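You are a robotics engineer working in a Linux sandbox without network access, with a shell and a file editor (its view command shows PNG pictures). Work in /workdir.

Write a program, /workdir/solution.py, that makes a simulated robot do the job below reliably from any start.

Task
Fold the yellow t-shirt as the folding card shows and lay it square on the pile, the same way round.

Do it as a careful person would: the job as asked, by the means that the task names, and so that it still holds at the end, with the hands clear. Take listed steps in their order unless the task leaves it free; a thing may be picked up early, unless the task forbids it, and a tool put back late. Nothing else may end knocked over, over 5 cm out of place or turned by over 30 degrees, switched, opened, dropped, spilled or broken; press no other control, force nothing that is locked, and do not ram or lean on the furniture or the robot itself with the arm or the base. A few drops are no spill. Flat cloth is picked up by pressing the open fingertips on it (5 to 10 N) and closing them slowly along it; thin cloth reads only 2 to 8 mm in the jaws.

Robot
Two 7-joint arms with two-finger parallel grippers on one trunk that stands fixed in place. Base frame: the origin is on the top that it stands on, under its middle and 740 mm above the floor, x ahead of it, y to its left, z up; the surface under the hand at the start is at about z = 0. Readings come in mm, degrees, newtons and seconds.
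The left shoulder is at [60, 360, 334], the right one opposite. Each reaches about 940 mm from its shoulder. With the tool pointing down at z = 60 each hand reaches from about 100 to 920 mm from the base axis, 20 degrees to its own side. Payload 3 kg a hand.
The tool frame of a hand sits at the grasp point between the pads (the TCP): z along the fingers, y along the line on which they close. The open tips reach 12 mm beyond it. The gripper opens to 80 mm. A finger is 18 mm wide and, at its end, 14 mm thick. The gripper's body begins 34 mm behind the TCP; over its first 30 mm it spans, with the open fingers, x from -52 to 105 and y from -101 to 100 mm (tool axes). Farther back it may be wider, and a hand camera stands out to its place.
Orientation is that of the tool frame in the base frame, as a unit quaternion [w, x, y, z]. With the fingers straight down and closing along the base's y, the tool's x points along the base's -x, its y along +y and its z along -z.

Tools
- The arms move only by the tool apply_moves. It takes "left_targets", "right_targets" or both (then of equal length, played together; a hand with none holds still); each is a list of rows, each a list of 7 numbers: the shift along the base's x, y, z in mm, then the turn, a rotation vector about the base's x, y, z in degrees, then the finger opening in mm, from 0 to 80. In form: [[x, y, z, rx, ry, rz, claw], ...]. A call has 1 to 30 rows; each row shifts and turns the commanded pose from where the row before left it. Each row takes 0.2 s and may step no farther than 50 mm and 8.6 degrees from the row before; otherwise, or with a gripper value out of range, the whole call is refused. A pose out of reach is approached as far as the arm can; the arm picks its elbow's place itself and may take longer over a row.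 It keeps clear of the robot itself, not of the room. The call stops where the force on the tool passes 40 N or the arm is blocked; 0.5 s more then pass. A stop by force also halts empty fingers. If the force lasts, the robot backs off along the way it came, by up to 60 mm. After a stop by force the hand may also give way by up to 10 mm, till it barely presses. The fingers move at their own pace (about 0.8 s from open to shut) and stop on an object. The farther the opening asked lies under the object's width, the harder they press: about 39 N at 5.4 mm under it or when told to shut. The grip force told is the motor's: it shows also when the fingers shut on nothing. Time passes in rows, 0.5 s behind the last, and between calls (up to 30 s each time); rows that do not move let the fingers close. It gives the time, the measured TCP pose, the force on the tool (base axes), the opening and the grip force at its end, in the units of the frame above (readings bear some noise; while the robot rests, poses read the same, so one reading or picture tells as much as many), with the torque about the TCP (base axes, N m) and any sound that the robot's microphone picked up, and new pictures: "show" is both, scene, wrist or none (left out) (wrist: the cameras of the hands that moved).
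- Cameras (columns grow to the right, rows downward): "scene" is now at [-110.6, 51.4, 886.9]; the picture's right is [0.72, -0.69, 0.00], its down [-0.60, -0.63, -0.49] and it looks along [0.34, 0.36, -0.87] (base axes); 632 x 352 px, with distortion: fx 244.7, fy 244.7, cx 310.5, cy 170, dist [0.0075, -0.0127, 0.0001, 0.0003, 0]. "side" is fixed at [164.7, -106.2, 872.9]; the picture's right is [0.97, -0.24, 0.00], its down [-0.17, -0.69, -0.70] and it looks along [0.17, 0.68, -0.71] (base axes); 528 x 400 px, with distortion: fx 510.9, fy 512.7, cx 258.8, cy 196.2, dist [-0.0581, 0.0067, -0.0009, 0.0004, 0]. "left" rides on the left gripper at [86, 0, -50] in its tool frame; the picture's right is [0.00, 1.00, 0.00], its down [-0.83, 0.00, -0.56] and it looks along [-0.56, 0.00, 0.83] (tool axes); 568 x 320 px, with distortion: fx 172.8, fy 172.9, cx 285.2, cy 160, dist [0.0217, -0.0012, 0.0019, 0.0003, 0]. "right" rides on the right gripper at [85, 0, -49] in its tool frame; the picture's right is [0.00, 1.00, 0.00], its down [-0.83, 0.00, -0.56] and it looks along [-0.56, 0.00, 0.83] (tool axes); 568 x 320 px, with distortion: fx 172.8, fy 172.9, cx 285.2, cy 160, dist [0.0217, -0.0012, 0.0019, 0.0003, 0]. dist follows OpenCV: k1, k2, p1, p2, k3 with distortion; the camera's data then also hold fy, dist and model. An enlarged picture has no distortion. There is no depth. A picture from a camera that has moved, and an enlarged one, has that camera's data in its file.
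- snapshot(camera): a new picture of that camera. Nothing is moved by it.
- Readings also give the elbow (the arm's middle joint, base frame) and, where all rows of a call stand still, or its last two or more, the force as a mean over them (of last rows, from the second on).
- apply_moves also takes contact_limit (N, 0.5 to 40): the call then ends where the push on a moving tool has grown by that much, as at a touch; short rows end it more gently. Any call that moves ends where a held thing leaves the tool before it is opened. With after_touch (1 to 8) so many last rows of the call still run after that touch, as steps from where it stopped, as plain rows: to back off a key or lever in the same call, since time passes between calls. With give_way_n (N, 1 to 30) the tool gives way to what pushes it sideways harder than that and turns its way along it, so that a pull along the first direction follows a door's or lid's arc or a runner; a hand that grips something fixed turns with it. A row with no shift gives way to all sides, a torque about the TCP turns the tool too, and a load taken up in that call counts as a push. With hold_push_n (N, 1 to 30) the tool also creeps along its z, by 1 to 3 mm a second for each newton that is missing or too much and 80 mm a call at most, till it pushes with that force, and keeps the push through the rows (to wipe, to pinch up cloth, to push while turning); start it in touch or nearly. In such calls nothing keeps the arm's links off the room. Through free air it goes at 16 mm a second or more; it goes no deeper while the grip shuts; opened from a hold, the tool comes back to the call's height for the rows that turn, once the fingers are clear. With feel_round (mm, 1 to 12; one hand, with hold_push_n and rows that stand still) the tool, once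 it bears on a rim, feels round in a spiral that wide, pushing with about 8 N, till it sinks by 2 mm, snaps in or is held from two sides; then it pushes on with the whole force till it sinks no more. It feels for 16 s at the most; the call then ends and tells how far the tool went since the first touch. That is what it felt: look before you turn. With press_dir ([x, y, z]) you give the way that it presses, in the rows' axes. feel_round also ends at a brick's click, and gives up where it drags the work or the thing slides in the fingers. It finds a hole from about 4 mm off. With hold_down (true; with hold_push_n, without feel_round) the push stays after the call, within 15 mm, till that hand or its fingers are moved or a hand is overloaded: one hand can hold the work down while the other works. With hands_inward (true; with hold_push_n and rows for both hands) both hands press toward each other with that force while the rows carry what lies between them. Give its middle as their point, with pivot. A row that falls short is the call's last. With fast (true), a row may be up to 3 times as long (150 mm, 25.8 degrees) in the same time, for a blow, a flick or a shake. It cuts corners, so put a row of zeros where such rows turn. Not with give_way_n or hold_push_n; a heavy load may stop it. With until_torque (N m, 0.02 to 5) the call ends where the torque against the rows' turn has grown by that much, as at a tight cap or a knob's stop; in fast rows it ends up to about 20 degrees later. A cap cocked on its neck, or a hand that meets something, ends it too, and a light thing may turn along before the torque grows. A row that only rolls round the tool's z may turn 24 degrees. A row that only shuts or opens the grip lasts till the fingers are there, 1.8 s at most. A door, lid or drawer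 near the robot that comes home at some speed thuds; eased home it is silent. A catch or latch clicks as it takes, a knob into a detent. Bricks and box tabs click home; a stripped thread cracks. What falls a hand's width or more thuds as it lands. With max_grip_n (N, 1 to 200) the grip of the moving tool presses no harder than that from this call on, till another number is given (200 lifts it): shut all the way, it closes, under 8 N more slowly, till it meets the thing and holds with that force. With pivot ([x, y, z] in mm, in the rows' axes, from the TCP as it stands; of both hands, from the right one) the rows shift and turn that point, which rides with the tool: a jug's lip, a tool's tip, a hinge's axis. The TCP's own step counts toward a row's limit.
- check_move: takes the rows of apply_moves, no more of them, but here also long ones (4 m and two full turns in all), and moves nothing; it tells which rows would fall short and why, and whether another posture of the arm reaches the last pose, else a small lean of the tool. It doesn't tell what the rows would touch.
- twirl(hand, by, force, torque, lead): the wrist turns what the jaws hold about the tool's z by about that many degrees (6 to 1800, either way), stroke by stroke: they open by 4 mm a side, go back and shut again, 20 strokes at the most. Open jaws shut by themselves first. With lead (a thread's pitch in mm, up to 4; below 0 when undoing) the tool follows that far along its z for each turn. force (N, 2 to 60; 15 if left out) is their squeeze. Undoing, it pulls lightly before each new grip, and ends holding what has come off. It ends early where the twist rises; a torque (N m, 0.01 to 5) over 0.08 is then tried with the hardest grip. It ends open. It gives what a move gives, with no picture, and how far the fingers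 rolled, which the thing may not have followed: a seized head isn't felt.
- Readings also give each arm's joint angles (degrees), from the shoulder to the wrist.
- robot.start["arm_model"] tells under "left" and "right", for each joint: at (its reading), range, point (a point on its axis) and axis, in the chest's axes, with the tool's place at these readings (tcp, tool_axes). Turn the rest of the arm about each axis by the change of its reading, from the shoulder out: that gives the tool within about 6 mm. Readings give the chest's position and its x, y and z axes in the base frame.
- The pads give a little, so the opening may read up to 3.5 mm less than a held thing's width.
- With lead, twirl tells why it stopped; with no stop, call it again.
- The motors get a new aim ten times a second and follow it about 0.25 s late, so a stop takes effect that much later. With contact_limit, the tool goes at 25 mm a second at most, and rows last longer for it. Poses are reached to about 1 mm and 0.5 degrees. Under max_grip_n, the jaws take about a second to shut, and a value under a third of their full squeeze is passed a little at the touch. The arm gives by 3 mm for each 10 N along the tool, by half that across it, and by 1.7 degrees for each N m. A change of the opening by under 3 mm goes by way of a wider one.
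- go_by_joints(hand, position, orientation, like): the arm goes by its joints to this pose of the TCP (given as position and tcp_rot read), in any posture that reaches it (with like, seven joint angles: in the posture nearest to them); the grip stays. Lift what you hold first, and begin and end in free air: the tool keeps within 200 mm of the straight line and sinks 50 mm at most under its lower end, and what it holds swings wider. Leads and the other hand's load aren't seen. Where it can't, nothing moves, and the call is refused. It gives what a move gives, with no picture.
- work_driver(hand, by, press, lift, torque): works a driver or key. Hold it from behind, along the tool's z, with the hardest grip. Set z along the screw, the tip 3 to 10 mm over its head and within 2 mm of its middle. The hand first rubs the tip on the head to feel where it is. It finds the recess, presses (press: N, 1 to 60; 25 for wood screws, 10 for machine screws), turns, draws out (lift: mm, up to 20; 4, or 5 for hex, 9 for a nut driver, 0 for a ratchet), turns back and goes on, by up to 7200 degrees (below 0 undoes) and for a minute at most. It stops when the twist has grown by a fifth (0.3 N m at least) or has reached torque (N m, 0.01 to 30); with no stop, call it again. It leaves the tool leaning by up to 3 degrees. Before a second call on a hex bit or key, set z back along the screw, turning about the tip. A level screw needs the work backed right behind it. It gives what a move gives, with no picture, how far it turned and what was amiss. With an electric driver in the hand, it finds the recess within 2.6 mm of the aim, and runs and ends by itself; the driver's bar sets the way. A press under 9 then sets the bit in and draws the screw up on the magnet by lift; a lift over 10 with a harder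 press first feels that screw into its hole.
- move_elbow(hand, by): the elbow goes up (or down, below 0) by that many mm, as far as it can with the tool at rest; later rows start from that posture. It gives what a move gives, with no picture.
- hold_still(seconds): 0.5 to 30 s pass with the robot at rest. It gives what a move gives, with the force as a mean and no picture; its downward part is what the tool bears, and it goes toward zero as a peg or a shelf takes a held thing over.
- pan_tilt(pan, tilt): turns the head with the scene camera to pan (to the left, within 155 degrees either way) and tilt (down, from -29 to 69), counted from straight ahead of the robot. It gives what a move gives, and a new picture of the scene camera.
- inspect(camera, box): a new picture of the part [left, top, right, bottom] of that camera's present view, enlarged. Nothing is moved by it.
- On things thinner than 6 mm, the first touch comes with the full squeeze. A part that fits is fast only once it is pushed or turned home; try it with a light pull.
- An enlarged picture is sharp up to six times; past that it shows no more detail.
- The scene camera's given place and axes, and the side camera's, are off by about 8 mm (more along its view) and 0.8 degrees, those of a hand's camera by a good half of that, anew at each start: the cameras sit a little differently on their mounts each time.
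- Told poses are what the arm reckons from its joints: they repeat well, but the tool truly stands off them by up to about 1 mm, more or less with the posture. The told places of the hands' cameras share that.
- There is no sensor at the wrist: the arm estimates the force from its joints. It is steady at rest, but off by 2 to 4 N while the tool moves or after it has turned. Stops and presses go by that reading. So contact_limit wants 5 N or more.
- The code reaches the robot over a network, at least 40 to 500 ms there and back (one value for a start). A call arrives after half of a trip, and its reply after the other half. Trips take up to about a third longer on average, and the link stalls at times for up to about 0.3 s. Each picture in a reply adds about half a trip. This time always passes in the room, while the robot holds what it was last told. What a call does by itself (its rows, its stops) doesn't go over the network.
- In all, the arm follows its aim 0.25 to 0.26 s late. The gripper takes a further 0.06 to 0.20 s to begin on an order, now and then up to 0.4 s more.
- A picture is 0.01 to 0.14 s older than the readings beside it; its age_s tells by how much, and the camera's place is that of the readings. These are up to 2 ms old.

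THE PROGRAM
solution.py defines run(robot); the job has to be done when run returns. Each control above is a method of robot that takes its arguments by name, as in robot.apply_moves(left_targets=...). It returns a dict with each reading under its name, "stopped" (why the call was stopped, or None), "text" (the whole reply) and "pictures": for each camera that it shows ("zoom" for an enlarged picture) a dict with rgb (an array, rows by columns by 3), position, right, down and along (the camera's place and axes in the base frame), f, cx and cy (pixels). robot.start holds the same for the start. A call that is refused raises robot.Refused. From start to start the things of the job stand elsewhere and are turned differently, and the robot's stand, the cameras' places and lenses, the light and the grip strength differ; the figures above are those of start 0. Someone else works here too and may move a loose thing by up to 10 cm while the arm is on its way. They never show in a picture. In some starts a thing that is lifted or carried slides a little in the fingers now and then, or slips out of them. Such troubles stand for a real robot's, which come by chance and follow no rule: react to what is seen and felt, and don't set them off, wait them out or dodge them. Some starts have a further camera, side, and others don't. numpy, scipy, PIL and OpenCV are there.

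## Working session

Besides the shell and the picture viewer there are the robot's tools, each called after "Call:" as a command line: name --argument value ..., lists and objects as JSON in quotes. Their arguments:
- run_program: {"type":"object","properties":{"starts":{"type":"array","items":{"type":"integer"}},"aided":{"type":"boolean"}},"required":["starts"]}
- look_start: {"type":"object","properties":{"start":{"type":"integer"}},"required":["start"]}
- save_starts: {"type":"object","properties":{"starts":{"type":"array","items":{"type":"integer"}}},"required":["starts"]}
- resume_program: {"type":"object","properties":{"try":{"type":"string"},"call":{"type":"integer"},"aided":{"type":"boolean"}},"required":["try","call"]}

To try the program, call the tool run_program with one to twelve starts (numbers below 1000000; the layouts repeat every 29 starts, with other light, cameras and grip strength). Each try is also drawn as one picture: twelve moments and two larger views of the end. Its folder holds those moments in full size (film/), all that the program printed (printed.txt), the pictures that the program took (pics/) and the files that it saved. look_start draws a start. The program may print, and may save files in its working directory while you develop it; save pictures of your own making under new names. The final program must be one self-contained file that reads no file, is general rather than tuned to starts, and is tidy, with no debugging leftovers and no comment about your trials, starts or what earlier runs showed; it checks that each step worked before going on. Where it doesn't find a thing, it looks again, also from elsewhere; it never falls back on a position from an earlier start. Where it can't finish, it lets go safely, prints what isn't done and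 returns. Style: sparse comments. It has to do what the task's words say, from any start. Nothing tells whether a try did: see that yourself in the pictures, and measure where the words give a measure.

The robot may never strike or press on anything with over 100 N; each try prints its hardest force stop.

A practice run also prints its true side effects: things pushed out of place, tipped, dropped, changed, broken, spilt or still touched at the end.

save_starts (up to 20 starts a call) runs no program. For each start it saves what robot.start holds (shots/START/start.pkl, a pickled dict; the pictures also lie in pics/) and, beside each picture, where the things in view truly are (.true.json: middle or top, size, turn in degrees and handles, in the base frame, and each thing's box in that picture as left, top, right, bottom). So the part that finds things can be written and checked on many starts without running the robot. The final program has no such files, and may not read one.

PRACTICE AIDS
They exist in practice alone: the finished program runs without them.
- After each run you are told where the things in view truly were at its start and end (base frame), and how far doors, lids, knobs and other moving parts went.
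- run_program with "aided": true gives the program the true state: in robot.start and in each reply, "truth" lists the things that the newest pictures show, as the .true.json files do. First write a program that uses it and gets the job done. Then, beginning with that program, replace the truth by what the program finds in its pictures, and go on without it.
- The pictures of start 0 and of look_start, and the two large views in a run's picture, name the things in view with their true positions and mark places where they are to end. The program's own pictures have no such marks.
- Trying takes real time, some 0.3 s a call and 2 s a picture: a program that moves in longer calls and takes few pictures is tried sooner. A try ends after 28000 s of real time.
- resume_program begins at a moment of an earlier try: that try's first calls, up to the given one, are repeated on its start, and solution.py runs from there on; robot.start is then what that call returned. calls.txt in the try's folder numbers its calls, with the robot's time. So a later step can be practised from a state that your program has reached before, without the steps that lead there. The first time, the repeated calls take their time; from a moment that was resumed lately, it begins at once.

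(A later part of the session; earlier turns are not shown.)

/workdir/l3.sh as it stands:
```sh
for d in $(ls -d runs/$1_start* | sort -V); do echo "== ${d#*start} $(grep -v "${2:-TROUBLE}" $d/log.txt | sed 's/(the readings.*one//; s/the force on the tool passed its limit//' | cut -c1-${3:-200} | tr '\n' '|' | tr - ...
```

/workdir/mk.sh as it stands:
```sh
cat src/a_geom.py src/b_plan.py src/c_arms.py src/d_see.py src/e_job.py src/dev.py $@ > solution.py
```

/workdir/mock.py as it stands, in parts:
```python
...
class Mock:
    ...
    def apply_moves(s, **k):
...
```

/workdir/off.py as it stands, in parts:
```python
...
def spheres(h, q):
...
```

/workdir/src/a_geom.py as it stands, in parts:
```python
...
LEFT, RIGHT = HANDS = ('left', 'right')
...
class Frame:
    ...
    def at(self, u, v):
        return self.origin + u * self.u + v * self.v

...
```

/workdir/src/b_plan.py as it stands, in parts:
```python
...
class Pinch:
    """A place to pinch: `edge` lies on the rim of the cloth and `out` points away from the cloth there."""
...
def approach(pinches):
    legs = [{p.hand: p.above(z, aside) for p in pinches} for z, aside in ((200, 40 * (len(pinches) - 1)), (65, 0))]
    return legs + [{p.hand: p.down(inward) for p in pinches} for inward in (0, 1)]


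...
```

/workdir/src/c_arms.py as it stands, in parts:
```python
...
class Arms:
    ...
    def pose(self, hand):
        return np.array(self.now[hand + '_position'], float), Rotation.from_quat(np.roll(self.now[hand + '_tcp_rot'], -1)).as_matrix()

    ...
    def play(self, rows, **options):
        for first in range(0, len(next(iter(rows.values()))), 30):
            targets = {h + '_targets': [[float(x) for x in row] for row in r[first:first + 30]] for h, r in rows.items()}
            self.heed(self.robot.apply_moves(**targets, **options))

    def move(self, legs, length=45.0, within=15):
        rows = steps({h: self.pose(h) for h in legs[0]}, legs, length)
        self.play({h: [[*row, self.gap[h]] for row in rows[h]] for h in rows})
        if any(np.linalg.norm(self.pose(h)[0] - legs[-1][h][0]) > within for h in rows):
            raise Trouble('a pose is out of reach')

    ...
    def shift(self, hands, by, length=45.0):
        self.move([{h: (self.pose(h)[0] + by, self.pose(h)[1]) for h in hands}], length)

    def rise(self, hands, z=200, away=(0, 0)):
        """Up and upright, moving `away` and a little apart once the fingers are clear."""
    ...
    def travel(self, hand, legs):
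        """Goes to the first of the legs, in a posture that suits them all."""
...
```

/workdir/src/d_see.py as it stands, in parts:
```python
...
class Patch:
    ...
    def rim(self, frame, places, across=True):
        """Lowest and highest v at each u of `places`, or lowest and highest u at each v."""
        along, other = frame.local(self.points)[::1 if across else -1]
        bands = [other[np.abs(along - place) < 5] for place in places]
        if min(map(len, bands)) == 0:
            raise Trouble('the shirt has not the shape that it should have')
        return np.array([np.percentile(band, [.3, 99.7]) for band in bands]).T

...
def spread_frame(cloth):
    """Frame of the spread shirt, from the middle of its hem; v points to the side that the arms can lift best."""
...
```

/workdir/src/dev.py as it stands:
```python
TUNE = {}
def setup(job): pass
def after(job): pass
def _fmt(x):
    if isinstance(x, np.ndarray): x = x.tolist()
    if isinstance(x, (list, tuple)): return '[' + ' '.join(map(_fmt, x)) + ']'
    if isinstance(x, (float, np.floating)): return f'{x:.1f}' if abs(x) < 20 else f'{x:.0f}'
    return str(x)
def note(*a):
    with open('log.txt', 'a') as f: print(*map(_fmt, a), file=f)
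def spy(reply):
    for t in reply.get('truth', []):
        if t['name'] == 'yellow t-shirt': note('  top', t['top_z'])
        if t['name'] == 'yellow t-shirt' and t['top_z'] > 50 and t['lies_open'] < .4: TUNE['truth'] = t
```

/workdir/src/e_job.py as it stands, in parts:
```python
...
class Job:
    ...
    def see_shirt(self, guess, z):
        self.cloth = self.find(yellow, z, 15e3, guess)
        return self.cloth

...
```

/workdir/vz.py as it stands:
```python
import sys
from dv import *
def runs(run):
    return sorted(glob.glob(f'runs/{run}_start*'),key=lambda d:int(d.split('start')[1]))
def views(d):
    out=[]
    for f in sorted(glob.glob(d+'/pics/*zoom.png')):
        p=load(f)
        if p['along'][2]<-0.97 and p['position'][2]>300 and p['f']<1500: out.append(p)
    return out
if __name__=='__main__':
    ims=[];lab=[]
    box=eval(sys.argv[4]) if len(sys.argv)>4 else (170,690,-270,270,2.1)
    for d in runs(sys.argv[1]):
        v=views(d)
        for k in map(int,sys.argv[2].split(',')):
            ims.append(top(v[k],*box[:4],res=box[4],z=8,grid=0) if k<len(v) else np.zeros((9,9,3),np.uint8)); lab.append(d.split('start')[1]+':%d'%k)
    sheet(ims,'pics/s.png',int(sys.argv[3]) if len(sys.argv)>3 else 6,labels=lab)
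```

Call:
run_program --starts '[3,17,2,8,12,13,4,25,14,19,9,21]' --aided true

```text
start 3: the program ran to its end; ended at 157 s after 74 calls; force stops 0; side effects: none; picture: runs/032_start3/film.png
truly, at the start (base frame, mm): yellow t-shirt middle [436.0, -100.0, 2.0], its own corners (two of the hem, then the upper outer ends) [[193.0, 50.0, 2.0], [217.0, -282.0, 2.0], [568.0, -343.0, 3.0], [533.0, 160.0, 3.0]], the middle of its top edge [639.0, -85.0, 2.0], 100% lying open; folding card middle [657.0, 332.0, 107.0], turned -94.0 degrees; small wire guard middle [350.0, -510.0, 77.0], turned -90.0 degrees; spinner nut middle [350.0, -510.0, 61.0], turned -90.0 degrees; black thumb nut middle [264.0, -424.0, 70.0], turned -90.0 degrees; cracked propeller middle [350.0, -510.0, 40.0], turned -70.0 degrees; exhaust fan middle [350.0, -510.0, 37.0], turned -90.0 degrees; black thumb nut middle [436.0, -596.0, 70.0], turned -90.0 degrees; leaflet middle [689.0, -600.0, 133.0], turned -90.0 degrees; folded red t-shirt middle [273.0, 223.0, 31.0], turned -96.0 degrees
truly, at the end (base frame, mm): yellow t-shirt middle [247.0, 218.0, 55.0], its own corners (two of the hem, then the upper outer ends) [[345.0, 228.0, 48.0], [328.0, 145.0, 50.0], [244.0, 174.0, 51.0], [253.0, 309.0, 58.0]], the middle of its top edge [344.0, 182.0, 47.0], 26% lying open; folded red t-shirt middle [273.0, 226.0, 31.0], turned -96.0 degrees; folded blue t-shirt middle [283.0, 221.0, 10.0], turned -98.0 degrees; small wire guard middle [350.0, -510.0, 77.0], turned -90.0 degrees; spinner nut middle [350.0, -510.0, 61.0], turned -90.0 degrees; black thumb nut middle [264.0, -424.0, 70.0], turned -90.0 degrees; black thumb nut middle [436.0, -596.0, 70.0],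 turned -90.0 degrees; cracked propeller middle [350.0, -510.0, 40.0], turned -70.0 degrees; exhaust fan middle [350.0, -510.0, 37.0], turned -90.0 degrees; folding card middle [657.0, 332.0, 107.0], turned -94.0 degrees
Not done: a pose is out of reach

start 17: the program ran to its end; ended at 161 s after 74 calls; force stops 0; side effects: none; picture: runs/032_start17/film.png
truly, at the start (base frame, mm): yellow t-shirt middle [436.0, -99.0, 2.0], its own corners (two of the hem, then the upper outer ends) [[193.0, 50.0, 2.0], [217.0, -282.0, 2.0], [568.0, -343.0, 3.0], [533.0, 160.0, 3.0]], the middle of its top edge [639.0, -85.0, 2.0], 100% lying open; small wire guard middle [350.0, -510.0, 77.0], turned -90.0 degrees; black thumb nut middle [436.0, -596.0, 70.0], turned -90.0 degrees; spinner nut middle [350.0, -510.0, 61.0], turned -90.0 degrees; cracked propeller middle [350.0, -510.0, 40.0], turned -70.0 degrees; exhaust fan middle [350.0, -510.0, 37.0], turned -90.0 degrees; leaflet middle [689.0, -600.0, 133.0], turned -90.0 degrees; black thumb nut middle [264.0, -424.0, 70.0], turned -90.0 degrees; folding card middle [627.0, 349.0, 107.0], turned -85.0 degrees; scrap tray middle [472.0, -750.0, 13.0], turned -90.0 degrees
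truly, at the end (base frame, mm): yellow t-shirt middle [249.0, 195.0, 54.0], its own corners (two of the hem, then the upper outer ends) [[354.0, 224.0, 50.0], [346.0, 118.0, 60.0], [236.0, 106.0, 35.0], [256.0, 285.0, 54.0]], the middle of its top edge [353.0, 180.0, 54.0], 27% lying open; folded red t-shirt middle [270.0, 210.0, 31.0], turned -95.0 degrees; folded blue t-shirt middle [280.0, 194.0, 10.0], turned -93.0 degrees; small wire guard middle [350.0, -510.0, 77.0], turned -90.0 degrees; spinner nut middle [350.0, -510.0, 61.0], turned -90.0 degrees; black thumb nut middle [264.0, -424.0, 70.0], turned -90.0 degrees; black thumb nut middle [436.0, -596.0, 70.0], turned -90.0 degrees; cracked propeller middle [350.0, -510.0, 40.0], turned -70.0 degrees; exhaust fan middle [350.0, -510.0, 37.0], turned -90.0 degrees; folding card middle [627.0, 349.0, 107.0], turned -85.0 degrees
Not done: a pose is out of reach

start 2: the program ran to its end; ended at 181 s after 80 calls; force stops 0; side effects: none; picture: runs/032_start2/film.png
truly, at the start (base frame, mm): yellow t-shirt middle [436.0, 1.0, 2.0], its own corners (two of the hem, then the upper outer ends) [[193.0, 150.0, 2.0], [217.0, -182.0, 2.0], [568.0, -243.0, 3.0], [533.0, 260.0, 3.0]], the middle of its top edge [639.0, 15.0, 2.0], 100% lying open; folding card middle [676.0, 372.0, 107.0], turned -86.0 degrees; folded red t-shirt middle [343.0, 393.0, 31.0], turned -120.0 degrees; folded blue t-shirt middle [352.0, 395.0, 10.0], turned -123.0 degrees; leaflet middle [689.0, -500.0, 133.0], turned -90.0 degrees; small wire guard middle [350.0, -410.0, 77.0], turned -90.0 degrees; black thumb nut middle [436.0, -496.0, 70.0], turned -90.0 degrees; spinner nut middle [350.0, -410.0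, 61.0], turned -90.0 degrees; cracked propeller middle [350.0, -410.0, 40.0], turned -70.0 degrees; exhaust fan middle [350.0, -410.0, 37.0], turned -90.0 degrees; black thumb nut middle [264.0, -324.0, 70.0], turned -90.0 degrees
truly, at the end (base frame, mm): yellow t-shirt middle [332.0, 395.0, 54.0], its own corners (two of the hem, then the upper outer ends) [[427.0, 351.0, 52.0], [374.0, 279.0, 49.0], [363.0, 400.0, 54.0], [392.0, 445.0, 51.0]], the middle of its top edge [417.0, 339.0, 54.0], 28% lying open; small wire guard middle [350.0, -410.0, 77.0], turned -90.0 degrees; black thumb nut middle [436.0, -496.0, 70.0], turned -90.0 degrees; spinner nut middle [350.0, -410.0, 61.0], turned -90.0 degrees; cracked propeller middle [350.0, -410.0, 40.0], turned -70.0 degrees; exhaust fan middle [350.0, -410.0, 37.0], turned -90.0 degrees; black thumb nut middle [264.0, -324.0, 70.0], turned -90.0 degrees; folded red t-shirt middle [344.0, 393.0, 31.0], turned -120.0 degrees; folded blue t-shirt middle [352.0, 395.0, 10.0], turned -123.0 degrees; leaflet middle [689.0, -500.0, 133.0], turned -90.0 degrees; folding card middle [676.0, 372.0, 107.0], turned -86.0 degrees

start 8: the program ran to its end; ended at 193 s after 80 calls; force stops 0; side effects: none; picture: runs/032_start8/film.png
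truly, at the start (base frame, mm): yellow t-shirt middle [436.0, 0.0, 2.0], its own corners (two of the hem, then the upper outer ends) [[193.0, 150.0, 2.0], [217.0, -182.0, 2.0], [568.0, -243.0, 3.0], [533.0, 260.0, 3.0]], the middle of its top edge [639.0, 15.0, 2.0], 100% lying open; small wire guard middle [350.0, -410.0, 77.0], turned -90.0 degrees; spinner nut middle [350.0, -410.0, 61.0], turned -90.0 degrees; black thumb nut middle [264.0, -324.0, 70.0], turned -90.0 degrees; cracked propeller middle [350.0, -410.0, 40.0], turned -70.0 degrees; exhaust fan middle [350.0, -410.0, 37.0], turned -90.0 degrees; black thumb nut middle [436.0, -496.0, 70.0], turned -90.0 degrees; folded red t-shirt middle [422.0, 392.0, 31.0], turned -78.0 degrees; folded blue t-shirt middle [432.0, 404.0, 10.0], turned -81.0 degrees; folding card middle [684.0, 407.0, 107.0], turned -92.0 degrees; leaflet middle [689.0, -500.0, 133.0], turned -90.0 degrees
truly, at the end (base frame, mm): yellow t-shirt middle [422.0, 361.0, 47.0], its own corners (two of the hem, then the upper outer ends) [[557.0, 337.0, 51.0], [522.0, 264.0, 13.0], [458.0, 363.0, 53.0], [374.0, 477.0, 29.0]], the middle of its top edge [489.0, 428.0, 51.0], 32% lying open; small wire guard middle [350.0, -410.0, 77.0], turned -90.0 degrees; black thumb nut middle [436.0, -496.0, 70.0], turned -90.0 degrees; spinner nut middle [350.0, -410.0, 61.0], turned -90.0 degrees; cracked propeller middle [350.0, -410.0, 40.0], turned -70.0 degrees; exhaust fan middle [350.0, -410.0, 37.0], turned -90.0 degrees; black thumb nut middle [264.0, -324.0, 70.0], turned -90.0 degrees; folded red t-shirt middle [422.0, 392.0, 31.0], turned -78.0 degrees; folding card middle [684.0, 407.0, 107.0], turned -92.0 degrees; folded blue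 t-shirt middle [432.0, 404.0, 10.0], turned -81.0 degrees; leaflet middle [689.0, -500.0, 133.0], turned -90.0 degrees

start 12: the program ran to its end; ended at 163 s after 82 calls; force stops 0; side effects: none; picture: runs/032_start12/film.png
truly, at the start (base frame, mm): yellow t-shirt middle [436.0, 0.0, 2.0], its own corners (two of the hem, then the upper outer ends) [[193.0, 150.0, 2.0], [217.0, -182.0, 2.0], [568.0, -243.0, 3.0], [533.0, 260.0, 3.0]], the middle of its top edge [639.0, 15.0, 2.0], 100% lying open; folding card middle [642.0, 457.0, 107.0], turned -88.0 degrees; leaflet middle [689.0, -500.0, 133.0], turned -90.0 degrees; small wire guard middle [350.0, -410.0, 77.0], turned -90.0 degrees; folded red t-shirt middle [342.0, 416.0, 31.0], turned -102.0 degrees; black thumb nut middle [436.0, -496.0, 70.0], turned -90.0 degrees; spinner nut middle [350.0, -410.0, 61.0], turned -90.0 degrees; folded blue t-shirt middle [351.0, 415.0, 10.0], turned -105.0 degrees; cracked propeller middle [350.0, -410.0, 40.0], turned -70.0 degrees; exhaust fan middle [350.0, -410.0, 37.0], turned -90.0 degrees; black thumb nut middle [264.0, -324.0, 70.0], turned -90.0 degrees
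truly, at the end (base frame, mm): yellow t-shirt middle [330.0, 415.0, 55.0], its own corners (two of the hem, then the upper outer ends) [[425.0, 434.0, 51.0], [420.0, 380.0, 48.0], [320.0, 352.0, 51.0], [357.0, 463.0, 51.0]], the middle of its top edge [427.0, 371.0, 53.0], 27% lying open; small wire guard middle [350.0, -410.0, 77.0], turned -90.0 degrees; black thumb nut middle [436.0, -496.0, 70.0], turned -90.0 degrees; spinner nut middle [350.0, -410.0, 61.0], turned -90.0 degrees; cracked propeller middle [350.0, -410.0, 40.0], turned -70.0 degrees; exhaust fan middle [350.0, -410.0, 37.0], turned -90.0 degrees; black thumb nut middle [264.0, -324.0, 70.0], turned -90.0 degrees; folded red t-shirt middle [342.0, 416.0, 31.0], turned -102.0 degrees; folded blue t-shirt middle [351.0, 415.0, 10.0], turned -105.0 degrees; folding card middle [642.0, 457.0, 107.0], turned -88.0 degrees; leaflet middle [689.0, -500.0, 133.0], turned -90.0 degrees

start 13: the program ran to its end; ended at 33 s after 15 calls; force stops 1, the hardest at 40 N; side effects: child tee is still touched; picture: runs/032_start13/film.png
truly, at the start (base frame, mm): yellow t-shirt middle [436.0, 0.0, 2.0], its own corners (two of the hem, then the upper outer ends) [[193.0, 150.0, 2.0], [217.0, -182.0, 2.0], [568.0, -243.0, 3.0], [533.0, 260.0, 3.0]], the middle of its top edge [639.0, 15.0, 2.0], 100% lying open; folding card middle [668.0, 418.0, 107.0], turned -96.0 degrees; leaflet middle [689.0, -500.0, 133.0], turned -90.0 degrees; small wire guard middle [350.0, -410.0, 77.0], turned -90.0 degrees; black thumb nut middle [436.0, -496.0, 70.0], turned -90.0 degrees; cracked propeller middle [350.0, -410.0, 40.0], turned -70.0 degrees; exhaust fan middle [350.0, -410.0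, 37.0], turned -90.0 degrees; folded red t-shirt middle [351.0, 371.0, 31.0], turned -88.0 degrees; black thumb nut middle [264.0, -324.0, 70.0], turned -90.0 degrees; folded blue t-shirt middle [361.0, 376.0, 10.0], turned -91.0 degrees
truly, at the end (base frame, mm): yellow t-shirt middle [439.0, -6.0, 3.0], its own corners (two of the hem, then the upper outer ends) [[197.0, 143.0, 2.0], [225.0, -162.0, 2.0], [577.0, -230.0, 4.0], [535.0, 252.0, 2.0]], the middle of its top edge [640.0, 6.0, 2.0], 100% lying open; black thumb nut middle [264.0, -324.0, 70.0], turned -90.0 degrees; exhaust fan middle [350.0, -410.0, 37.0], turned -90.0 degrees; cracked propeller middle [350.0, -410.0, 40.0], turned -70.0 degrees; small wire guard middle [350.0, -410.0, 77.0], turned -90.0 degrees; leaflet middle [689.0, -500.0, 133.0], turned -90.0 degrees
Not done: stopped in row 4 (right hand): the force on the tool passed its limit at 40 N (the readings are from after the stop); the commanded pose is now the measured one

start 4: the program ran to its end; ended at 176 s after 74 calls; force stops 0; side effects: none; picture: runs/032_start4/film.png
truly, at the start (base frame, mm): yellow t-shirt middle [436.0, 100.0, 2.0], its own corners (two of the hem, then the upper outer ends) [[193.0, 250.0, 2.0], [217.0, -82.0, 2.0], [568.0, -143.0, 3.0], [533.0, 360.0, 3.0]], the middle of its top edge [639.0, 115.0, 2.0], 100% lying open; folding card middle [662.0, 548.0, 107.0], turned -88.0 degrees; leaflet middle [689.0, -400.0, 133.0], turned -90.0 degrees; folded red t-shirt middle [292.0, 453.0, 31.0], turned -64.0 degrees; folded blue t-shirt middle [299.0, 459.0, 10.0], turned -67.0 degrees; small wire guard middle [350.0, -310.0, 77.0], turned -90.0 degrees; black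 thumb nut middle [436.0, -396.0, 70.0], turned -90.0 degrees; cracked propeller middle [350.0, -310.0, 40.0], turned -70.0 degrees; exhaust fan middle [350.0, -310.0, 37.0], turned -90.0 degrees
truly, at the end (base frame, mm): yellow t-shirt middle [287.0, 435.0, 54.0], its own corners (two of the hem, then the upper outer ends) [[361.0, 522.0, 52.0], [392.0, 451.0, 49.0], [317.0, 383.0, 50.0], [260.0, 518.0, 51.0]], the middle of its top edge [374.0, 465.0, 48.0], 27% lying open; folded red t-shirt middle [290.0, 456.0, 31.0], turned -65.0 degrees; folded blue t-shirt middle [298.0, 459.0, 10.0], turned -67.0 degrees; black thumb nut middle [436.0, -396.0, 70.0], turned -90.0 degrees; small wire guard middle [350.0, -310.0, 77.0], turned -90.0 degrees; cracked propeller middle [350.0, -310.0, 40.0], turned -70.0 degrees; folding card middle [662.0, 548.0, 107.0], turned -88.0 degrees; exhaust fan middle [350.0, -310.0, 37.0], turned -90.0 degrees; black thumb nut middle [264.0, -224.0, 70.0], turned -90.0 degrees; scrap tray middle [472.0, -550.0, 13.0], turned -90.0 degrees; new propeller middle [270.0, -535.0, 13.0], turned -93.0 degrees; leaflet middle [689.0, -400.0, 133.0], turned -90.0 degrees
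Not done: a pose is out of reach

start 25: the program ran to its end; ended at 179 s after 80 calls; force stops 0; side effects: none; picture: runs/032_start25/film.png
truly, at the start (base frame, mm): yellow t-shirt middle [436.0, 100.0, 2.0], its own corners (two of the hem, then the upper outer ends) [[193.0, 250.0, 2.0], [217.0, -82.0, 2.0], [568.0, -143.0, 3.0], [533.0, 360.0, 3.0]], the middle of its top edge [639.0, 115.0, 2.0], 100% lying open; folding card middle [586.0, 550.0, 107.0], turned -91.0 degrees; folded red t-shirt middle [298.0, 484.0, 31.0], turned -116.0 degrees; folded blue t-shirt middle [307.0, 488.0, 10.0], turned -119.0 degrees; small wire guard middle [350.0, -310.0, 77.0], turned -90.0 degrees; spinner nut middle [350.0, -310.0, 61.0], turned -90.0 degrees; black thumb nut middle [264.0, -224.0, 70.0], turned -90.0 degrees; cracked propeller middle [350.0, -310.0, 40.0], turned -70.0 degrees; leaflet middle [689.0, -400.0, 133.0], turned -90.0 degrees; black thumb nut middle [436.0, -396.0, 70.0], turned -90.0 degrees; exhaust fan middle [350.0, -310.0, 37.0], turned -90.0 degrees
truly, at the end (base frame, mm): yellow t-shirt middle [285.0, 482.0, 53.0], its own corners (two of the hem, then the upper outer ends) [[375.0, 441.0, 51.0], [349.0, 391.0, 48.0], [206.0, 424.0, 47.0], [361.0, 549.0, 54.0]], the middle of its top edge [376.0, 427.0, 55.0], 28% lying open; black thumb nut middle [436.0, -396.0, 70.0], turned -90.0 degrees; small wire guard middle [350.0, -310.0, 77.0], turned -90.0 degrees; spinner nut middle [350.0, -310.0, 61.0], turned -90.0 degrees; folded red t-shirt middle [298.0, 485.0, 31.0], turned -116.0 degrees; cracked propeller middle [350.0, -310.0, 40.0], turned -70.0 degrees; exhaust fan middle [350.0,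 -310.0, 37.0], turned -90.0 degrees; folded blue t-shirt middle [307.0, 488.0, 10.0], turned -119.0 degrees; folding card middle [586.0, 550.0, 107.0], turned -91.0 degrees; black thumb nut middle [264.0, -224.0, 70.0], turned -90.0 degrees; scrap tray middle [472.0, -550.0, 13.0], turned -90.0 degrees; new propeller middle [270.0, -535.0, 13.0], turned -93.0 degrees; leaflet middle [689.0, -400.0, 133.0], turned -90.0 degrees

start 14: the program ran to its end; ended at 164 s after 74 calls; force stops 0; side effects: none; picture: runs/032_start14/film.png
truly, at the start (base frame, mm): yellow t-shirt middle [436.0, 200.0, 2.0], its own corners (two of the hem, then the upper outer ends) [[193.0, 350.0, 2.0], [217.0, 18.0, 2.0], [568.0, -43.0, 3.0], [533.0, 460.0, 3.0]], the middle of its top edge [639.0, 215.0, 2.0], 100% lying open; folded red t-shirt middle [241.0, 547.0, 31.0], turned -85.0 degrees; small wire guard middle [350.0, -210.0, 77.0], turned -90.0 degrees; folding card middle [689.0, 535.0, 107.0], turned -90.0 degrees; spinner nut middle [350.0, -210.0, 61.0], turned -90.0 degrees; folded blue t-shirt middle [253.0, 555.0, 10.0], turned -87.0 degrees; cracked propeller middle [350.0, -210.0, 40.0], turned -70.0 degrees; exhaust fan middle [350.0, -210.0, 37.0], turned -90.0 degrees; black thumb nut middle [436.0, -296.0, 70.0], turned -90.0 degrees
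truly, at the end (base frame, mm): yellow t-shirt middle [236.0, 536.0, 53.0], its own corners (two of the hem, then the upper outer ends) [[343.0, 594.0, 52.0], [344.0, 505.0, 47.0], [239.0, 536.0, 52.0], [246.0, 627.0, 54.0]], the middle of its top edge [337.0, 530.0, 48.0], 27% lying open; folded red t-shirt middle [239.0, 549.0, 31.0], turned -85.0 degrees; folded blue t-shirt middle [252.0, 555.0, 10.0], turned -88.0 degrees; black thumb nut middle [436.0, -296.0, 70.0], turned -90.0 degrees; small wire guard middle [350.0, -210.0, 77.0], turned -90.0 degrees; scrap tray middle [472.0, -450.0, 13.0], turned -90.0 degrees; spinner nut middle [350.0, -210.0, 61.0], turned -90.0 degrees; new propeller middle [270.0, -435.0, 13.0], turned -93.0 degrees; cracked propeller middle [350.0, -210.0, 40.0], turned -70.0 degrees; exhaust fan middle [350.0, -210.0, 37.0], turned -90.0 degrees; folding card middle [692.0, 540.0, 107.0], turned -90.0 degrees; leaflet middle [689.0, -300.0, 133.0], turned -90.0 degrees
Not done: a pose is out of reach

start 19: the program ran to its end; ended at 176 s after 76 calls; force stops 0; side effects: none; picture: runs/032_start19/film.png
truly, at the start (base frame, mm): yellow t-shirt middle [436.0, 201.0, 2.0], its own corners (two of the hem, then the upper outer ends) [[193.0, 350.0, 2.0], [217.0, 18.0, 2.0], [568.0, -43.0, 3.0], [533.0, 460.0, 3.0]], the middle of its top edge [638.0, 215.0, 2.0], 100% lying open; folded red t-shirt middle [214.0, 555.0, 31.0], turned -90.0 degrees; folded blue t-shirt middle [224.0, 557.0, 10.0], turned -93.0 degrees; folding card middle [652.0, 621.0, 107.0], turned -87.0 degrees; leaflet middle [689.0, -300.0, 133.0], turned -90.0 degrees; small wire guard middle [350.0, -210.0, 77.0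], turned -90.0 degrees; black thumb nut middle [436.0, -296.0, 70.0], turned -90.0 degrees; cracked propeller middle [350.0, -210.0, 40.0], turned -70.0 degrees; exhaust fan middle [350.0, -210.0, 37.0], turned -90.0 degrees; black thumb nut middle [264.0, -124.0, 70.0], turned -90.0 degrees
truly, at the end (base frame, mm): yellow t-shirt middle [199.0, 548.0, 53.0], its own corners (two of the hem, then the upper outer ends) [[300.0, 551.0, 52.0], [298.0, 502.0, 49.0], [204.0, 575.0, 60.0], [221.0, 635.0, 43.0]], the middle of its top edge [297.0, 533.0, 49.0], 27% lying open; folded red t-shirt middle [214.0, 555.0, 31.0], turned -90.0 degrees; folded blue t-shirt middle [224.0, 557.0, 10.0], turned -93.0 degrees; black thumb nut middle [436.0, -296.0, 70.0], turned -90.0 degrees; small wire guard middle [350.0, -210.0, 77.0], turned -90.0 degrees; scrap tray middle [472.0, -450.0, 13.0], turned -90.0 degrees; spinner nut middle [350.0, -210.0, 61.0], turned -90.0 degrees; new propeller middle [270.0, -435.0, 13.0], turned -93.0 degrees; cracked propeller middle [350.0, -210.0, 40.0], turned -70.0 degrees; exhaust fan middle [350.0, -210.0, 37.0], turned -90.0 degrees; leaflet middle [689.0, -300.0, 133.0], turned -90.0 degrees
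Not done: a pose is out of reach

start 9: the program ran to its end; ended at 112 s after 46 calls; force stops 0; side effects: none; picture: runs/032_start9/film.png
truly, at the start (base frame, mm): yellow t-shirt middle [436.0, 300.0, 2.0], its own corners (two of the hem, then the upper outer ends) [[193.0, 450.0, 2.0], [217.0, 118.0, 2.0], [568.0, 57.0, 3.0], [533.0, 560.0, 3.0]], the middle of its top edge [639.0, 315.0, 2.0], 100% lying open; folded red t-shirt middle [209.0, 610.0, 31.0], turned -78.0 degrees; folded blue t-shirt middle [220.0, 623.0, 10.0], turned -81.0 degrees; folding card middle [665.0, 731.0, 107.0], turned -99.0 degrees; small wire guard middle [350.0, -110.0, 77.0], turned -90.0 degrees; leaflet middle [689.0, -200.0, 133.0], turned -90.0 degrees; black thumb nut middle [436.0, -196.0, 70.0], turned -90.0 degrees; cracked propeller middle [350.0, -110.0, 40.0], turned -70.0 degrees; exhaust fan middle [350.0, -110.0, 37.0], turned -90.0 degrees
truly, at the end (base frame, mm): yellow t-shirt middle [397.0, 262.0, 15.0], its own corners (two of the hem, then the upper outer ends) [[302.0, 219.0, 10.0], [297.0, 293.0, 6.0], [375.0, 257.0, 5.0], [389.0, 208.0, 9.0]], the middle of its top edge [297.0, 261.0, 8.0], 26% lying open; black thumb nut middle [264.0, -24.0, 70.0], turned -90.0 degrees; spinner nut middle [350.0, -110.0, 61.0], turned -90.0 degrees; small wire guard middle [350.0, -110.0, 77.0], turned -90.0 degrees; cracked propeller middle [350.0, -110.0, 40.0], turned -70.0 degrees; folded red t-shirt middle [209.0, 610.0, 31.0], turned -78.0 degrees; exhaust fan middle [350.0, -110.0, 37.0], turned -90.0 degrees; folded blue t-shirt middle [220.0, 623.0, 10.0], turned -81.0 degrees; black thumb nut middle [436.0, -196.0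, 70.0], turned -90.0 degrees
Not done: a pose is out of reach

start 21: the program ran to its end; ended at 175 s after 80 calls; force stops 0; side effects: none; picture: runs/032_start21/film.png
truly, at the start (base frame, mm): yellow t-shirt middle [436.0, 300.0, 2.0], its own corners (two of the hem, then the upper outer ends) [[193.0, 450.0, 2.0], [217.0, 118.0, 2.0], [568.0, 57.0, 3.0], [533.0, 560.0, 3.0]], the middle of its top edge [639.0, 315.0, 2.0], 100% lying open; small wire guard middle [350.0, -110.0, 77.0], turned -90.0 degrees; spinner nut middle [350.0, -110.0, 61.0], turned -90.0 degrees; black thumb nut middle [264.0, -24.0, 70.0], turned -90.0 degrees; folded red t-shirt middle [260.0, 601.0, 31.0], turned -119.0 degrees; black thumb nut middle [436.0, -196.0, 70.0], turned -90.0 degrees; cracked propeller middle [350.0, -110.0, 40.0], turned -70.0 degrees; exhaust fan middle [350.0, -110.0, 37.0], turned -90.0 degrees; folded blue t-shirt middle [268.0, 604.0, 10.0], turned -122.0 degrees; folding card middle [649.0, 738.0, 107.0], turned -94.0 degrees; leaflet middle [689.0, -200.0, 133.0], turned -90.0 degrees
truly, at the end (base frame, mm): yellow t-shirt middle [261.0, 612.0, 54.0], its own corners (two of the hem, then the upper outer ends) [[357.0, 594.0, 50.0], [327.0, 529.0, 46.0], [278.0, 614.0, 61.0], [253.0, 625.0, 46.0]], the middle of its top edge [353.0, 558.0, 46.0], 28% lying open; folded red t-shirt middle [260.0, 601.0, 31.0], turned -119.0 degrees; folded blue t-shirt middle [268.0, 604.0, 10.0], turned -122.0 degrees; black thumb nut middle [436.0, -196.0, 70.0], turned -90.0 degrees; scrap tray middle [472.0, -350.0, 13.0], turned -90.0 degrees; new propeller middle [270.0, -335.0, 13.0], turned -93.0 degrees
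```

```bash
cd /workdir; sh l3.sh 032 'TROUBLE\|mount\|spread\|^pile\|top 8.0'; python vs.py 032 all bundle,placed,after 9 200
```

```text
== 2  shut [14.7 14.2] [2.2 2.8]|top 38|half [233 106] 1.6 433 [263 259 245] 318 328 collar 90|shut [14.2 14.5] [4 3.7]|top 41|strip [452 19.3] 2.3 [429 186] [[183 186 190 185 182]]|shut [15.8 16.7] [3.1 4.7]|top 40|top 40|bundle [375 28] 185 [204 185] [[204 189]]|top 40|top 40|ready [2.5 -0.8] -1.2 [203 187] [[203 192]] alpha 140|shut [18.8] [7.8]|top 87|placed [-4.8 -10.2] -10.7 [210 189] [[-117 108] [-120 95]]|corners [[-117 -77] [75 -131] [114 45] [-79 96]]|elbow 420|top 84|after [-4.6 -8.4] -9.3 [209 190] [[-115 107] [-118 95]]|corners [[-115 -77] [77 -129] [115 53] [-81 96]]|
== 3  shut [14.7 14.1] [5.1 3.5]|top 43|half [241 -234] 3.6 431 [248 249 245] 308 320 collar 91|shut [14.5 14.4] [4.1 5.7]|top 43|strip [450 -128] 3.5 [428 182] [[180 185 185 182 180]]|shut [16.3 16.9] [8.1 4.3]|top 58|top 58|bundle [373 -136] 185 [210 192] [[210 198]]|top 58|top 53|ready [0.9 -2.4] 0.3 [209 193] [[209 199]] alpha 95|shut [19.3] [9.2]|top 91|placed [-14.5 -12.1] -11.5 [201 197] [[-127 94] [-120 93]]|corners [[-130 -84] [65 -116] [82 70] [-80 98]]|elbow 385|!! [left hand out of reach, approached as far as the arm can: row 3 (row 3: joint 4 at its end (1 is at the shoulder); short by 24 mm and 4 degrees)] [[253 211 136] [-18.6 -88 86 174 82 92 -118]] |
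== 4  shut [14.5 14.2] [4.1 3.8]|top 28|half [230 194] -0 436 [249 250 249] 325 334 collar 86|shut [14.4 14.2] [3.4 3.2]|top 40|strip [448 99] 0.5 [429 186] [[185 189 188 186 186]]|shut [15.6 16] [4.3 6.1]|top 56|top 56|bundle [374 105] 180 [204 189] [[204 191]]|top 56|top 42|ready [1.8 -3] 1.3 [204 190] [[204 194]] alpha 103|shut [19.6] [7.6]|top 81|placed [-5.9 -15.1] -6.6 [204 190] [[-111 96] [-118 86]]|corners [[-84 94] [-112 -97] [90 -116] [96 71]]|elbow 440|!! [left hand out of reach, approached as far as the arm can: row 2 (row 2: joint 4 at its end (1 is at the shoulder); short by 26 mm and 5 degrees)] [[290 435 138] [-74 -88 85 174 81 92 -139]] [[|
== 8  shut [14.6 14.2] [3.8 3.1]|top 35|half [231 113] -0 437 [252 252 252] 330 338 collar 88|shut [14.5 14.2] [3.7 3]|top 39|strip [449 16.3] 0.4 [433 183] [[182 189 186 180 177]]|shut [16 16.8] [4.2 2.4]|top 44|top 44|bundle [379 24] 185 [210 191] [[210 196]]|top 44|top 44|ready [-1.8 0.1] -1.1 [210 191] [[210 197]] alpha 100|shut [18.9] [6.5]|top 92|placed [3.4 -45] -45 [231 210] [[-105 118] [-186 85]]|corners [[-106 -111] [16 -213] [129 -84] [-20 90]]|elbow 402|top 88|after [12 -30] 47 [246 224] [[-92 125] [-174 108]]|corners [[-55 106] [-83 -122] [41 -199] [60 109]]|
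== 9  shut [14 14.1] [3.6 3.6]|top 36|half [248 348] 2.5 428 [261 259 259] 299 329 collar 96|shut [14.1 14.3] [3.5 4.3]|top 43|strip [467 259] 1.7 [426 190] [[183 191 194 192 186]]|shut [16 16.3] [3.1 3.6]|!! [left hand out of reach, approached as far as the arm can: row 1 (row 1: the arm would meet the other arm; short by 8 mm and 0 degrees)] [[340 346 60] [-28 1.7 29 171 -7.7 14.8 -79]] [[336 183 |
== 12  shut [14.8 14.6] [4 3.5]|top 29|half [232 111] 1 433 [256 253 238] 319 330 collar 89|!! refused right it found no way there; nothing moved [260 -170 200] [-10.9 -39 -0.6 144 -0.3 74 -11.3]|shut [14.3 14.8] [5.8 3]|top 47|strip [451 20] 0 [430 187] [[178 180 189 188 183]]|shut [16.2 16.3] [5.2 6]|top 59|top 59|bundle [387 17.7] 176 [195 189] [[195 195]]|top 59|top 39|ready [11.9 -1.8] -1.6 [210 190] [[210 193]] alpha 134|shut [19] [7]|top 79|placed [-3 -6.1] -4.5 [207 185] [[-109 102] [-106 92]]|corners [[-112 -92] [88 -100] [92 80] [-92 96]]|elbow 417|top 79|after [-2.9 -4.9] -3.9 [207 183] [[-109 102] [-104 92]]|corners [[-111 -91] [88 -100] [92 80] [-93 96]]|
== 13 !! [stopped in row 4 (right hand): at 40 N ] [[579 -167 15] [45 59 0.2 74 -0.2 47 99]] [[245 -151 15] [71 19 -4.2 161 89 1.5 -25]]|
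== 14  shut [14.1 14.4] [4.8 3.4]|top 29|half [236 282] 0.6 439 [245 246 247] 314 327 collar 82|shut [14.3 14.2] [4.1 3.8]|top 43|strip [455 191] 0.5 [436 183] [[182 184 185 183 182]]|shut [16.3 16.5] [6.4 6.4]|top 44|top 44|bundle [374 193] 182 [209 191] [[209 194]]|top 44|top 40|ready [-2.6 3.5] -1.4 [210 192] [[210 195]] alpha 126|shut [19.3] [7.4]|top 77|placed [1.7 -10.1] -5.6 [206 186] [[-105 109] [-109 86]]|corners [[-80 88] [-108 -93] [92 -119] [114 72]]|elbow 469|!! [left hand out of reach, approached as far as the arm can: row 2 (row 2: joint 4 at its end (1 is at the shoulder); short by 7 mm and 1 degrees)] [[242 539 119] [-101 -87 91 174 90 88 -94]] [[4|
== 17  shut [14.1 14.5] [3.3 3.3]|top 40|half [240 -236] 4.6 436 [258 258 256] 312 324 collar 94|shut [14.4 14.7] [4.5 6]|top 42|strip [449 -123] 4.7 [432 188] [[186 187 191 187 187]]|shut [18.7 16.3] [6.6 7.2]|top 55|top 55|bundle [375 -121] 189 [204 206] [[204 209]]|top 55|top 54|ready [3.7 0.9] -2 [207 205] [[207 209]] alpha 89|shut [21] [9.3]|top 92|placed [-11.4 3.3] -10.9 [206 201] [[-121 89] [-110 111]]|corners [[-120 -79] [73 -97] [90 90] [-88 114]]|elbow 376|!! [left hand out of reach, approached as far as the arm can: row 2 (row 2: joint 4 at its end (1 is at the shoulder); short by 6 mm and 1 degrees)] [[253 191 118] [-15.1 -85 91 174 90 86 -109]] [|
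== 19  shut [14.5 14.4] [4.4 3.1]|top 32|half [239 282] -0 439 [255 255 253] 316 333 collar 88|!! refused right it found no way there; nothing moved [260 1 200] [-11.3 -39 -0.3 144 -0.3 74 -11.3]|shut [14.7 14.3] [4.2 4.3]|top 41|strip [458 187] 0.2 [435 184] [[177 186 187 181 188]]|shut [16.1 17.4] [4.5 3.2]|top 42|top 42|bundle [380 200] 185 [206 187] [[206 192]]|top 42|top 41|ready [-0.5 -0.3] 0.3 [206 188] [[206 195]] alpha 131|shut [17.3] [6.8]|top 77|placed [-8.9 -8.6] -7.3 [207 192] [[-120 100] [-112 90]]|corners [[-121 -85] [73 -122] [88 74] [-87 89]]|elbow 489|!! [left hand out of reach, approached as far as the arm can: row 3 (row 3: joint 2, 4 at its end (1 is at the shoulder); short by 28 mm and 6 degrees)] [[203 546 140] [-109 -98 87 174 83 103 -200|
== 21  shut [14.2 14.3] [3.2 3.8]|top 29|half [248 349] 2.4 430 [259 255 239] 316 331 collar 91|shut [14.2 14.5] [3.2 3.2]|top 38|strip [467 265] 2.3 [427 186] [[183 183 189 185 183]]|shut [15.9 16.9] [5.9 7.6]|top 43|top 43|bundle [387 266] 186 [208 188] [[208 193]]|top 43|top 37|ready [-1.5 0.3] -0.2 [209 190] [[209 192]] alpha 140|shut [18.2] [9.2]|top 80|placed [5.9 9.1] -1.8 [209 196] [[-97 110] [-91 108]]|corners [[-92 -82] [100 -90] [94 104] [-93 97]]|elbow 551|top 81|after [4.1 8.2] -1.7 [210 195] [[-99 108] [-91 106]]|corners [[-93 -82] [100 -90] [102 90] [-97 95]]|
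== 25  shut [14.5 14.8] [4.2 3.9]|top 33|half [232 188] 0.4 431 [260 261 259] 305 330 collar 90|shut [14.5 14.8] [4.5 5.4]|top 48|strip [447 96] -0.7 [428 182] [[176 180 185 182 185]]|shut [16.1 16.9] [5.1 3.9]|top 56|top 56|bundle [376 101] 180 [202 184] [[202 192]]|top 56|top 53|ready [2.8 0.8] -3 [202 185] [[202 192]] alpha 140|shut [18.3] [6.9]|top 80|placed [-2.1 -11.1] -11.7 [208 186] [[-114 110] [-115 93]]|corners [[-117 -84] [80 -127] [118 48] [-70 97]]|elbow 433|top 80|after [-3.1 -9.2] -9.8 [207 189] [[-113 107] [-113 94]]|corners [[-115 -85] [82 -124] [116 53] [-75 98]]|
```

View /workdir/pics/s.png

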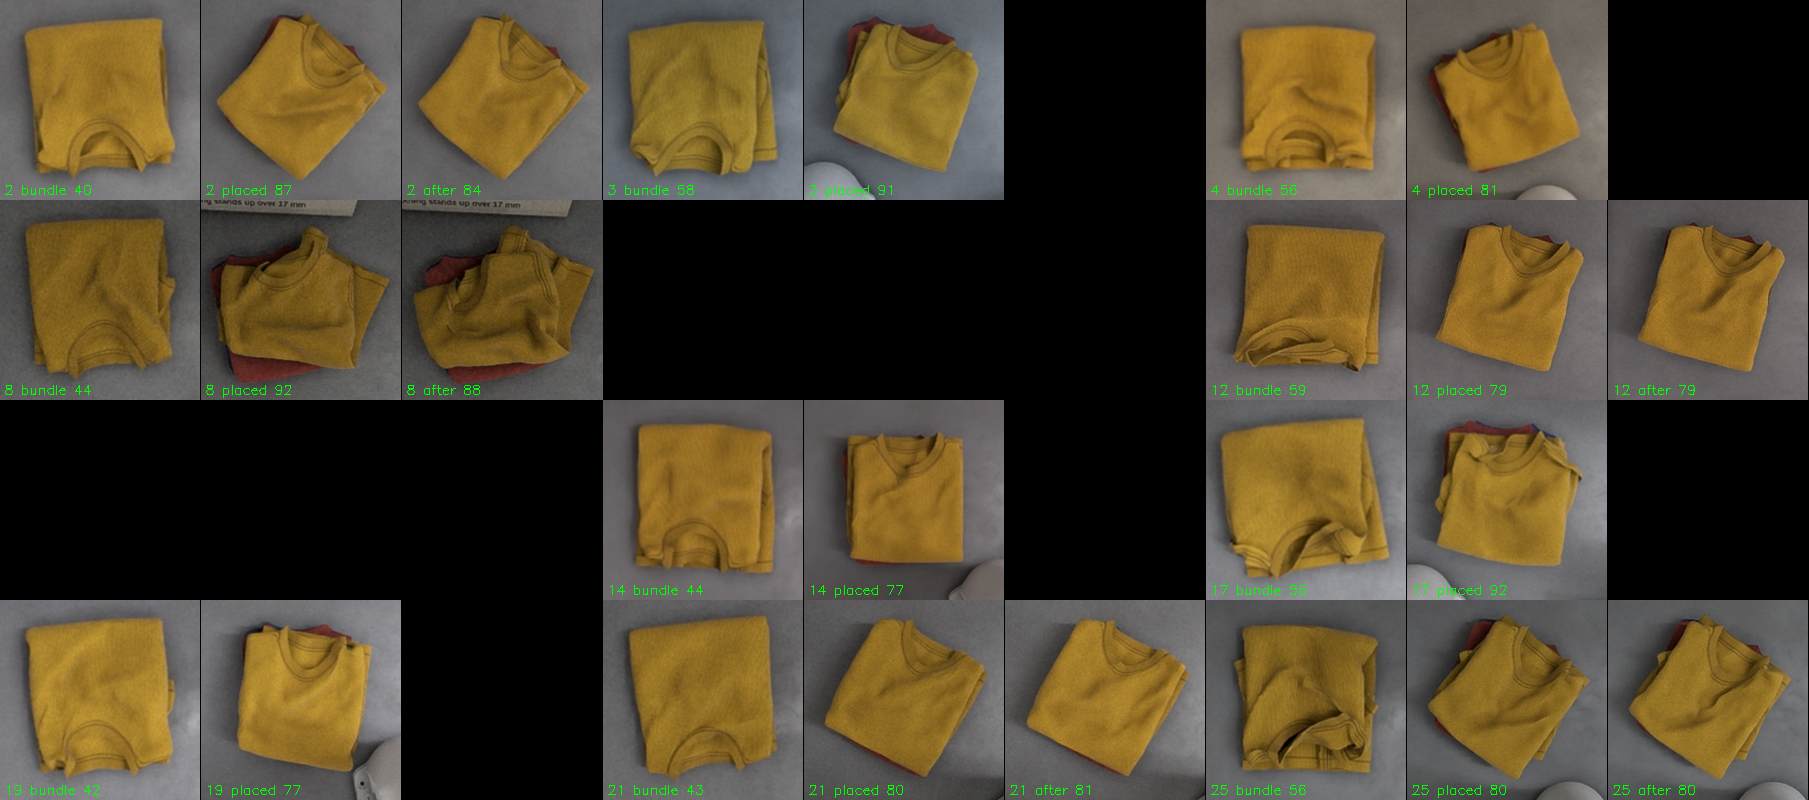

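```bash
cd /workdir; cat runs/030_start4/log.txt | cut -c1-260; echo; cat runs/031_start4/log.txt | cut -c1-260; echo; grep '!!' runs/032_start9/log.txt; tail -4 runs/032_start13/calls.txt | cut -c1-400; python - <<'E'
exec(open('off.py').read())
import re
l=[x for x in open('runs/032_start9/log.txt') if x.startswith('!!')][0]
q=[np.array(list(map(float,m.split()))) for m in re.findall(r'\] \[([-\d. ]+)\]\]',l)]
A,B=spheres(LEFT,q[0]),spheres(RIGHT,q[1])
D=np.linalg.norm(A[:,None,:3]-B[None,:,:3],axis=2)-A[:,None,3]-B[None,:,3]
for k in np.argsort(D.ravel())[:4]:
    i,j=divmod(k,D.shape[1]); print(i,j,D[i,j],A[i],B[j])
E
```

```text
rest 33 [l 16.9 [1.3 -0.8 0.1] 0.2 38] [r 17.0 [1.9 -3.3 -4.5] -4.2 37] 
step 34 [l 15.9 [1.5 -0.7 0.7] 0.7 38] [r 17.1 [1.0 -3.6 -2.5] -3.5 37] 
step 36 [l 15.3 [1.3 -0.6 0.8] 1.0 38] [r 16.0 [1.6 -2.9 -2.1] -2.1 37] 
step 37 [l 14.8 [1.5 -0.7 1.9] 1.9 38] [r 15.1 [1.6 -4.5 -0.4] -0.5 37] 
step 39 [l 14.5 [1.5 -0.4 2.9] 2.8 38] [r 14.7 [2.9 -4.6 2.4] 1.8 37] 
step 40 [l 14.2 [0.8 -0.1 4.9] 4.9 38] [r 14.7 [2.7 -5.0 2.6] 2.6 37] 
step 42 [l 14.2 [0.8 0.1 4.9] 4.9 38] [r 14.4 [0.6 -5.5 1.7] 2.3 37] 
step 44 [l 14.1 [0.2 0.5 6.9] 7.1 38] [r 14.4 [2.1 -5.1 0.6] 4.7 37] 
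up 45 [l 18.0 [1.3 -0.3 0.0] 0 38] [r 18.4 [-0.6 -3.5 -4.4] 0 37] 
push4 46 [l 14.2 [-0.9 -0.3 9.9] 7.0 38] [r 14.6 [1.5 -4.8 2.2] 6.8 37] 
 more 48 [l 14.2 [0.7 1.4 8.4] 8.7 38] [r 13.9 [0.0 -7.4 24] 11.2 37] 
 more 50 [l 14.2 [-1.1 0.1 9.9] 9.0 38] [r 14.0 [-0.2 -8.2 17.4] 8.2 37] 
up 51 [l 14.5 [-0.3 0.6 3.8] 0 38] [r 14.7 [3.5 -3.8 3.0] 0 37] 
push4 53 [l 14.2 [-0.3 0.4 9.0] 8.1 38] [r 13.9 [-0.7 -5.5 16.8] 7.3 37] 
 more 54 [l 14.2 [-1.8 -0.3 9.2] 9.2 38] [r 14.3 [0.5 -4.6 1.4] 8.0 37] 
 more 57 [l 14.2 [-1.4 0.0 10.4] 9.1 38] [r 13.8 [-0.1 -6.7 20] 9.6 37] 
up 58 [l 14.5 [0.3 -0.9 4.4] 0 38] [r 14.4 [1.4 -2.5 0.9] 0 37] 
push4 60 [l 14.2 [-0.6 -0.1 8.4] 8.0 38] [r 13.8 [1.1 -7.9 17.5] 7.9 37] 
 more 61 [l 14.2 [-1.0 -1.2 10.5] 9.0 38] [r 14.2 [2.1 -5.3 2.7] 7.2 37] 
 more 63 [l 14.3 [1.4 -1.5 6.9] 9.2 38] [r 13.7 [-1.0 -8.5 30] 9.3 37] 
up 64 [l 14.6 [0.6 -0.8 2.0] 0 38] [r 14.0 [1.9 -3.4 1.1] 0 38] stopped in row 1 (right h
push 68 [r 13.9 [-1.4 -3.3 6.8] 4.8 38] 

right [234 -45] 184 0 6 [0 0] [60 19.5 0.8 160 -2.2 0.8 -121] 14.9 [-0.5 stop]
right [234 -45] 184 35 9 [0 0] [44 21 7.4 157 -42 3.8 -91] 14.8 [0.3 3.5 1.4 0.9 1.6 stop]
right [234 -45] 4 0 9 [0 0] [60 19.5 0.5 159 -2.1 1.1 59] 14.8 [4.0 6.2 9.2 8.3 7.7]
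right [234 -45] 184 0 9 [-8 0] [47 19.5 13.2 157 14.0 8.2 -138] 15.4 [0.8 stop]
right [260 20] 184 0 9 [0 0] [54 24 5.6 147 -13.3 9.2 -112] 14.7 [7.7 0.5 0.7 stop]
left [234 45] -184 0 9 [0 0] [60 19.0 0.3 160 -1.6 1.3 -122] 17.2 [-0.6 stop]
left [240 170] -184 0 9 [0 0] [59 17.4 -20 173 -32 -11.0 -113] 14.9 [0.7 stop]
!! [left hand out of reach, approached as far as the arm can: row 1 (row 1: joint 4 at its end (1 is at the shoulder); short by 18.0 mm and 3.0 degrees)] [[240 169 42] [28 7.2 7.3 174 -38 2.4 -111]]

!! [left hand out of reach, approached as far as the arm can: row 1 (row 1: the arm would meet the other arm; short by 8.0 mm and 0.0 degrees)] [[340 346 60] [-28 1.7 29 171 -7.7 14.8 -79]] [[336 183 66] [72 33 -8.2 118 -21 25 -7.1]]
12 26.3 s go_by_joints
13 29.5 s apply_moves
14 31.5 s apply_moves
15 32.8 s apply_moves
9 10 62.635137672343234 [283. 355. 278.  62.] [281. 179. 275.  52.]
9 11 69.10422609422244 [283. 355. 278.  62.] [292. 178. 232.  52.]
12 12 70.95784331082547 [359. 344. 190.  52.] [304. 178. 188.  52.]
11 11 75.85703144839411 [365. 343. 235.  52.] [292. 178. 232.  52.]
```

```bash
cd /workdir; cat > p1.py <<'E'
def run(robot):
    job=Job(robot); A=job.arms; A.rise(HANDS,370); c=job.see_shirt(np.array([430.,100]),3); sh=spread_frame(c)
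    A.travel(LEFT,[{LEFT:pose([500,400],350,0)}]); Z=[0]*6+[38]; A.gap[RIGHT]=38.
    def test(u,yaw,lean,push=9,close=False):
        side,=c.rim(sh,[u+10])[1]; p=Pinch(RIGHT,sh.at(u,side),sh.v,yaw,lean=lean); legs=approach([p]); F=[]
        try:
            A.travel(RIGHT,legs); A.gap[RIGHT]=38.; A.move(legs[1:3])
            for n in (4,2,2,2):
                r=A.now=robot.apply_moves(right_targets=[Z]*n,hold_push_n=push); F.append(r['right_contact_force'][2])
                if r['stopped']: F.append('stop'); break
            note(u,yaw,lean,r['right_joint angles'],r['right_position'][2],F)
            if close:
                A.play({RIGHT:[[*(-p.out*p.gap/6),0,0,0,0,p.gap*l/3] for l in (2,1,0)]+[[0]*7]*2},hold_push_n=push); g=A.now['right_finger_gap']
                A.gap[RIGHT]=0; A.shift([RIGHT],[0,0,25]); note('  gap',g,A.now['right_finger_gap']); A.shift([RIGHT],[0,0,-22])
                A.play({RIGHT:[[*(p.out*p.gap/4),0,0,0,0,p.gap*q] for q in (.5,1)]}); A.gap[RIGHT]=38.
        except Trouble as e: note('trouble',e)
        A.now=robot.apply_moves(right_targets=[[0,0,10,0,0,0,38]]); A.rise([RIGHT])
    for u in (18,70):
        for lean in (0,2,4,6): test(u,180,lean)
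    test(18,180,4,close=True); test(120,180,4,close=True); test(200,180,2,close=True)
E
sh mk.sh p1.py
```

```text
(no output)
```

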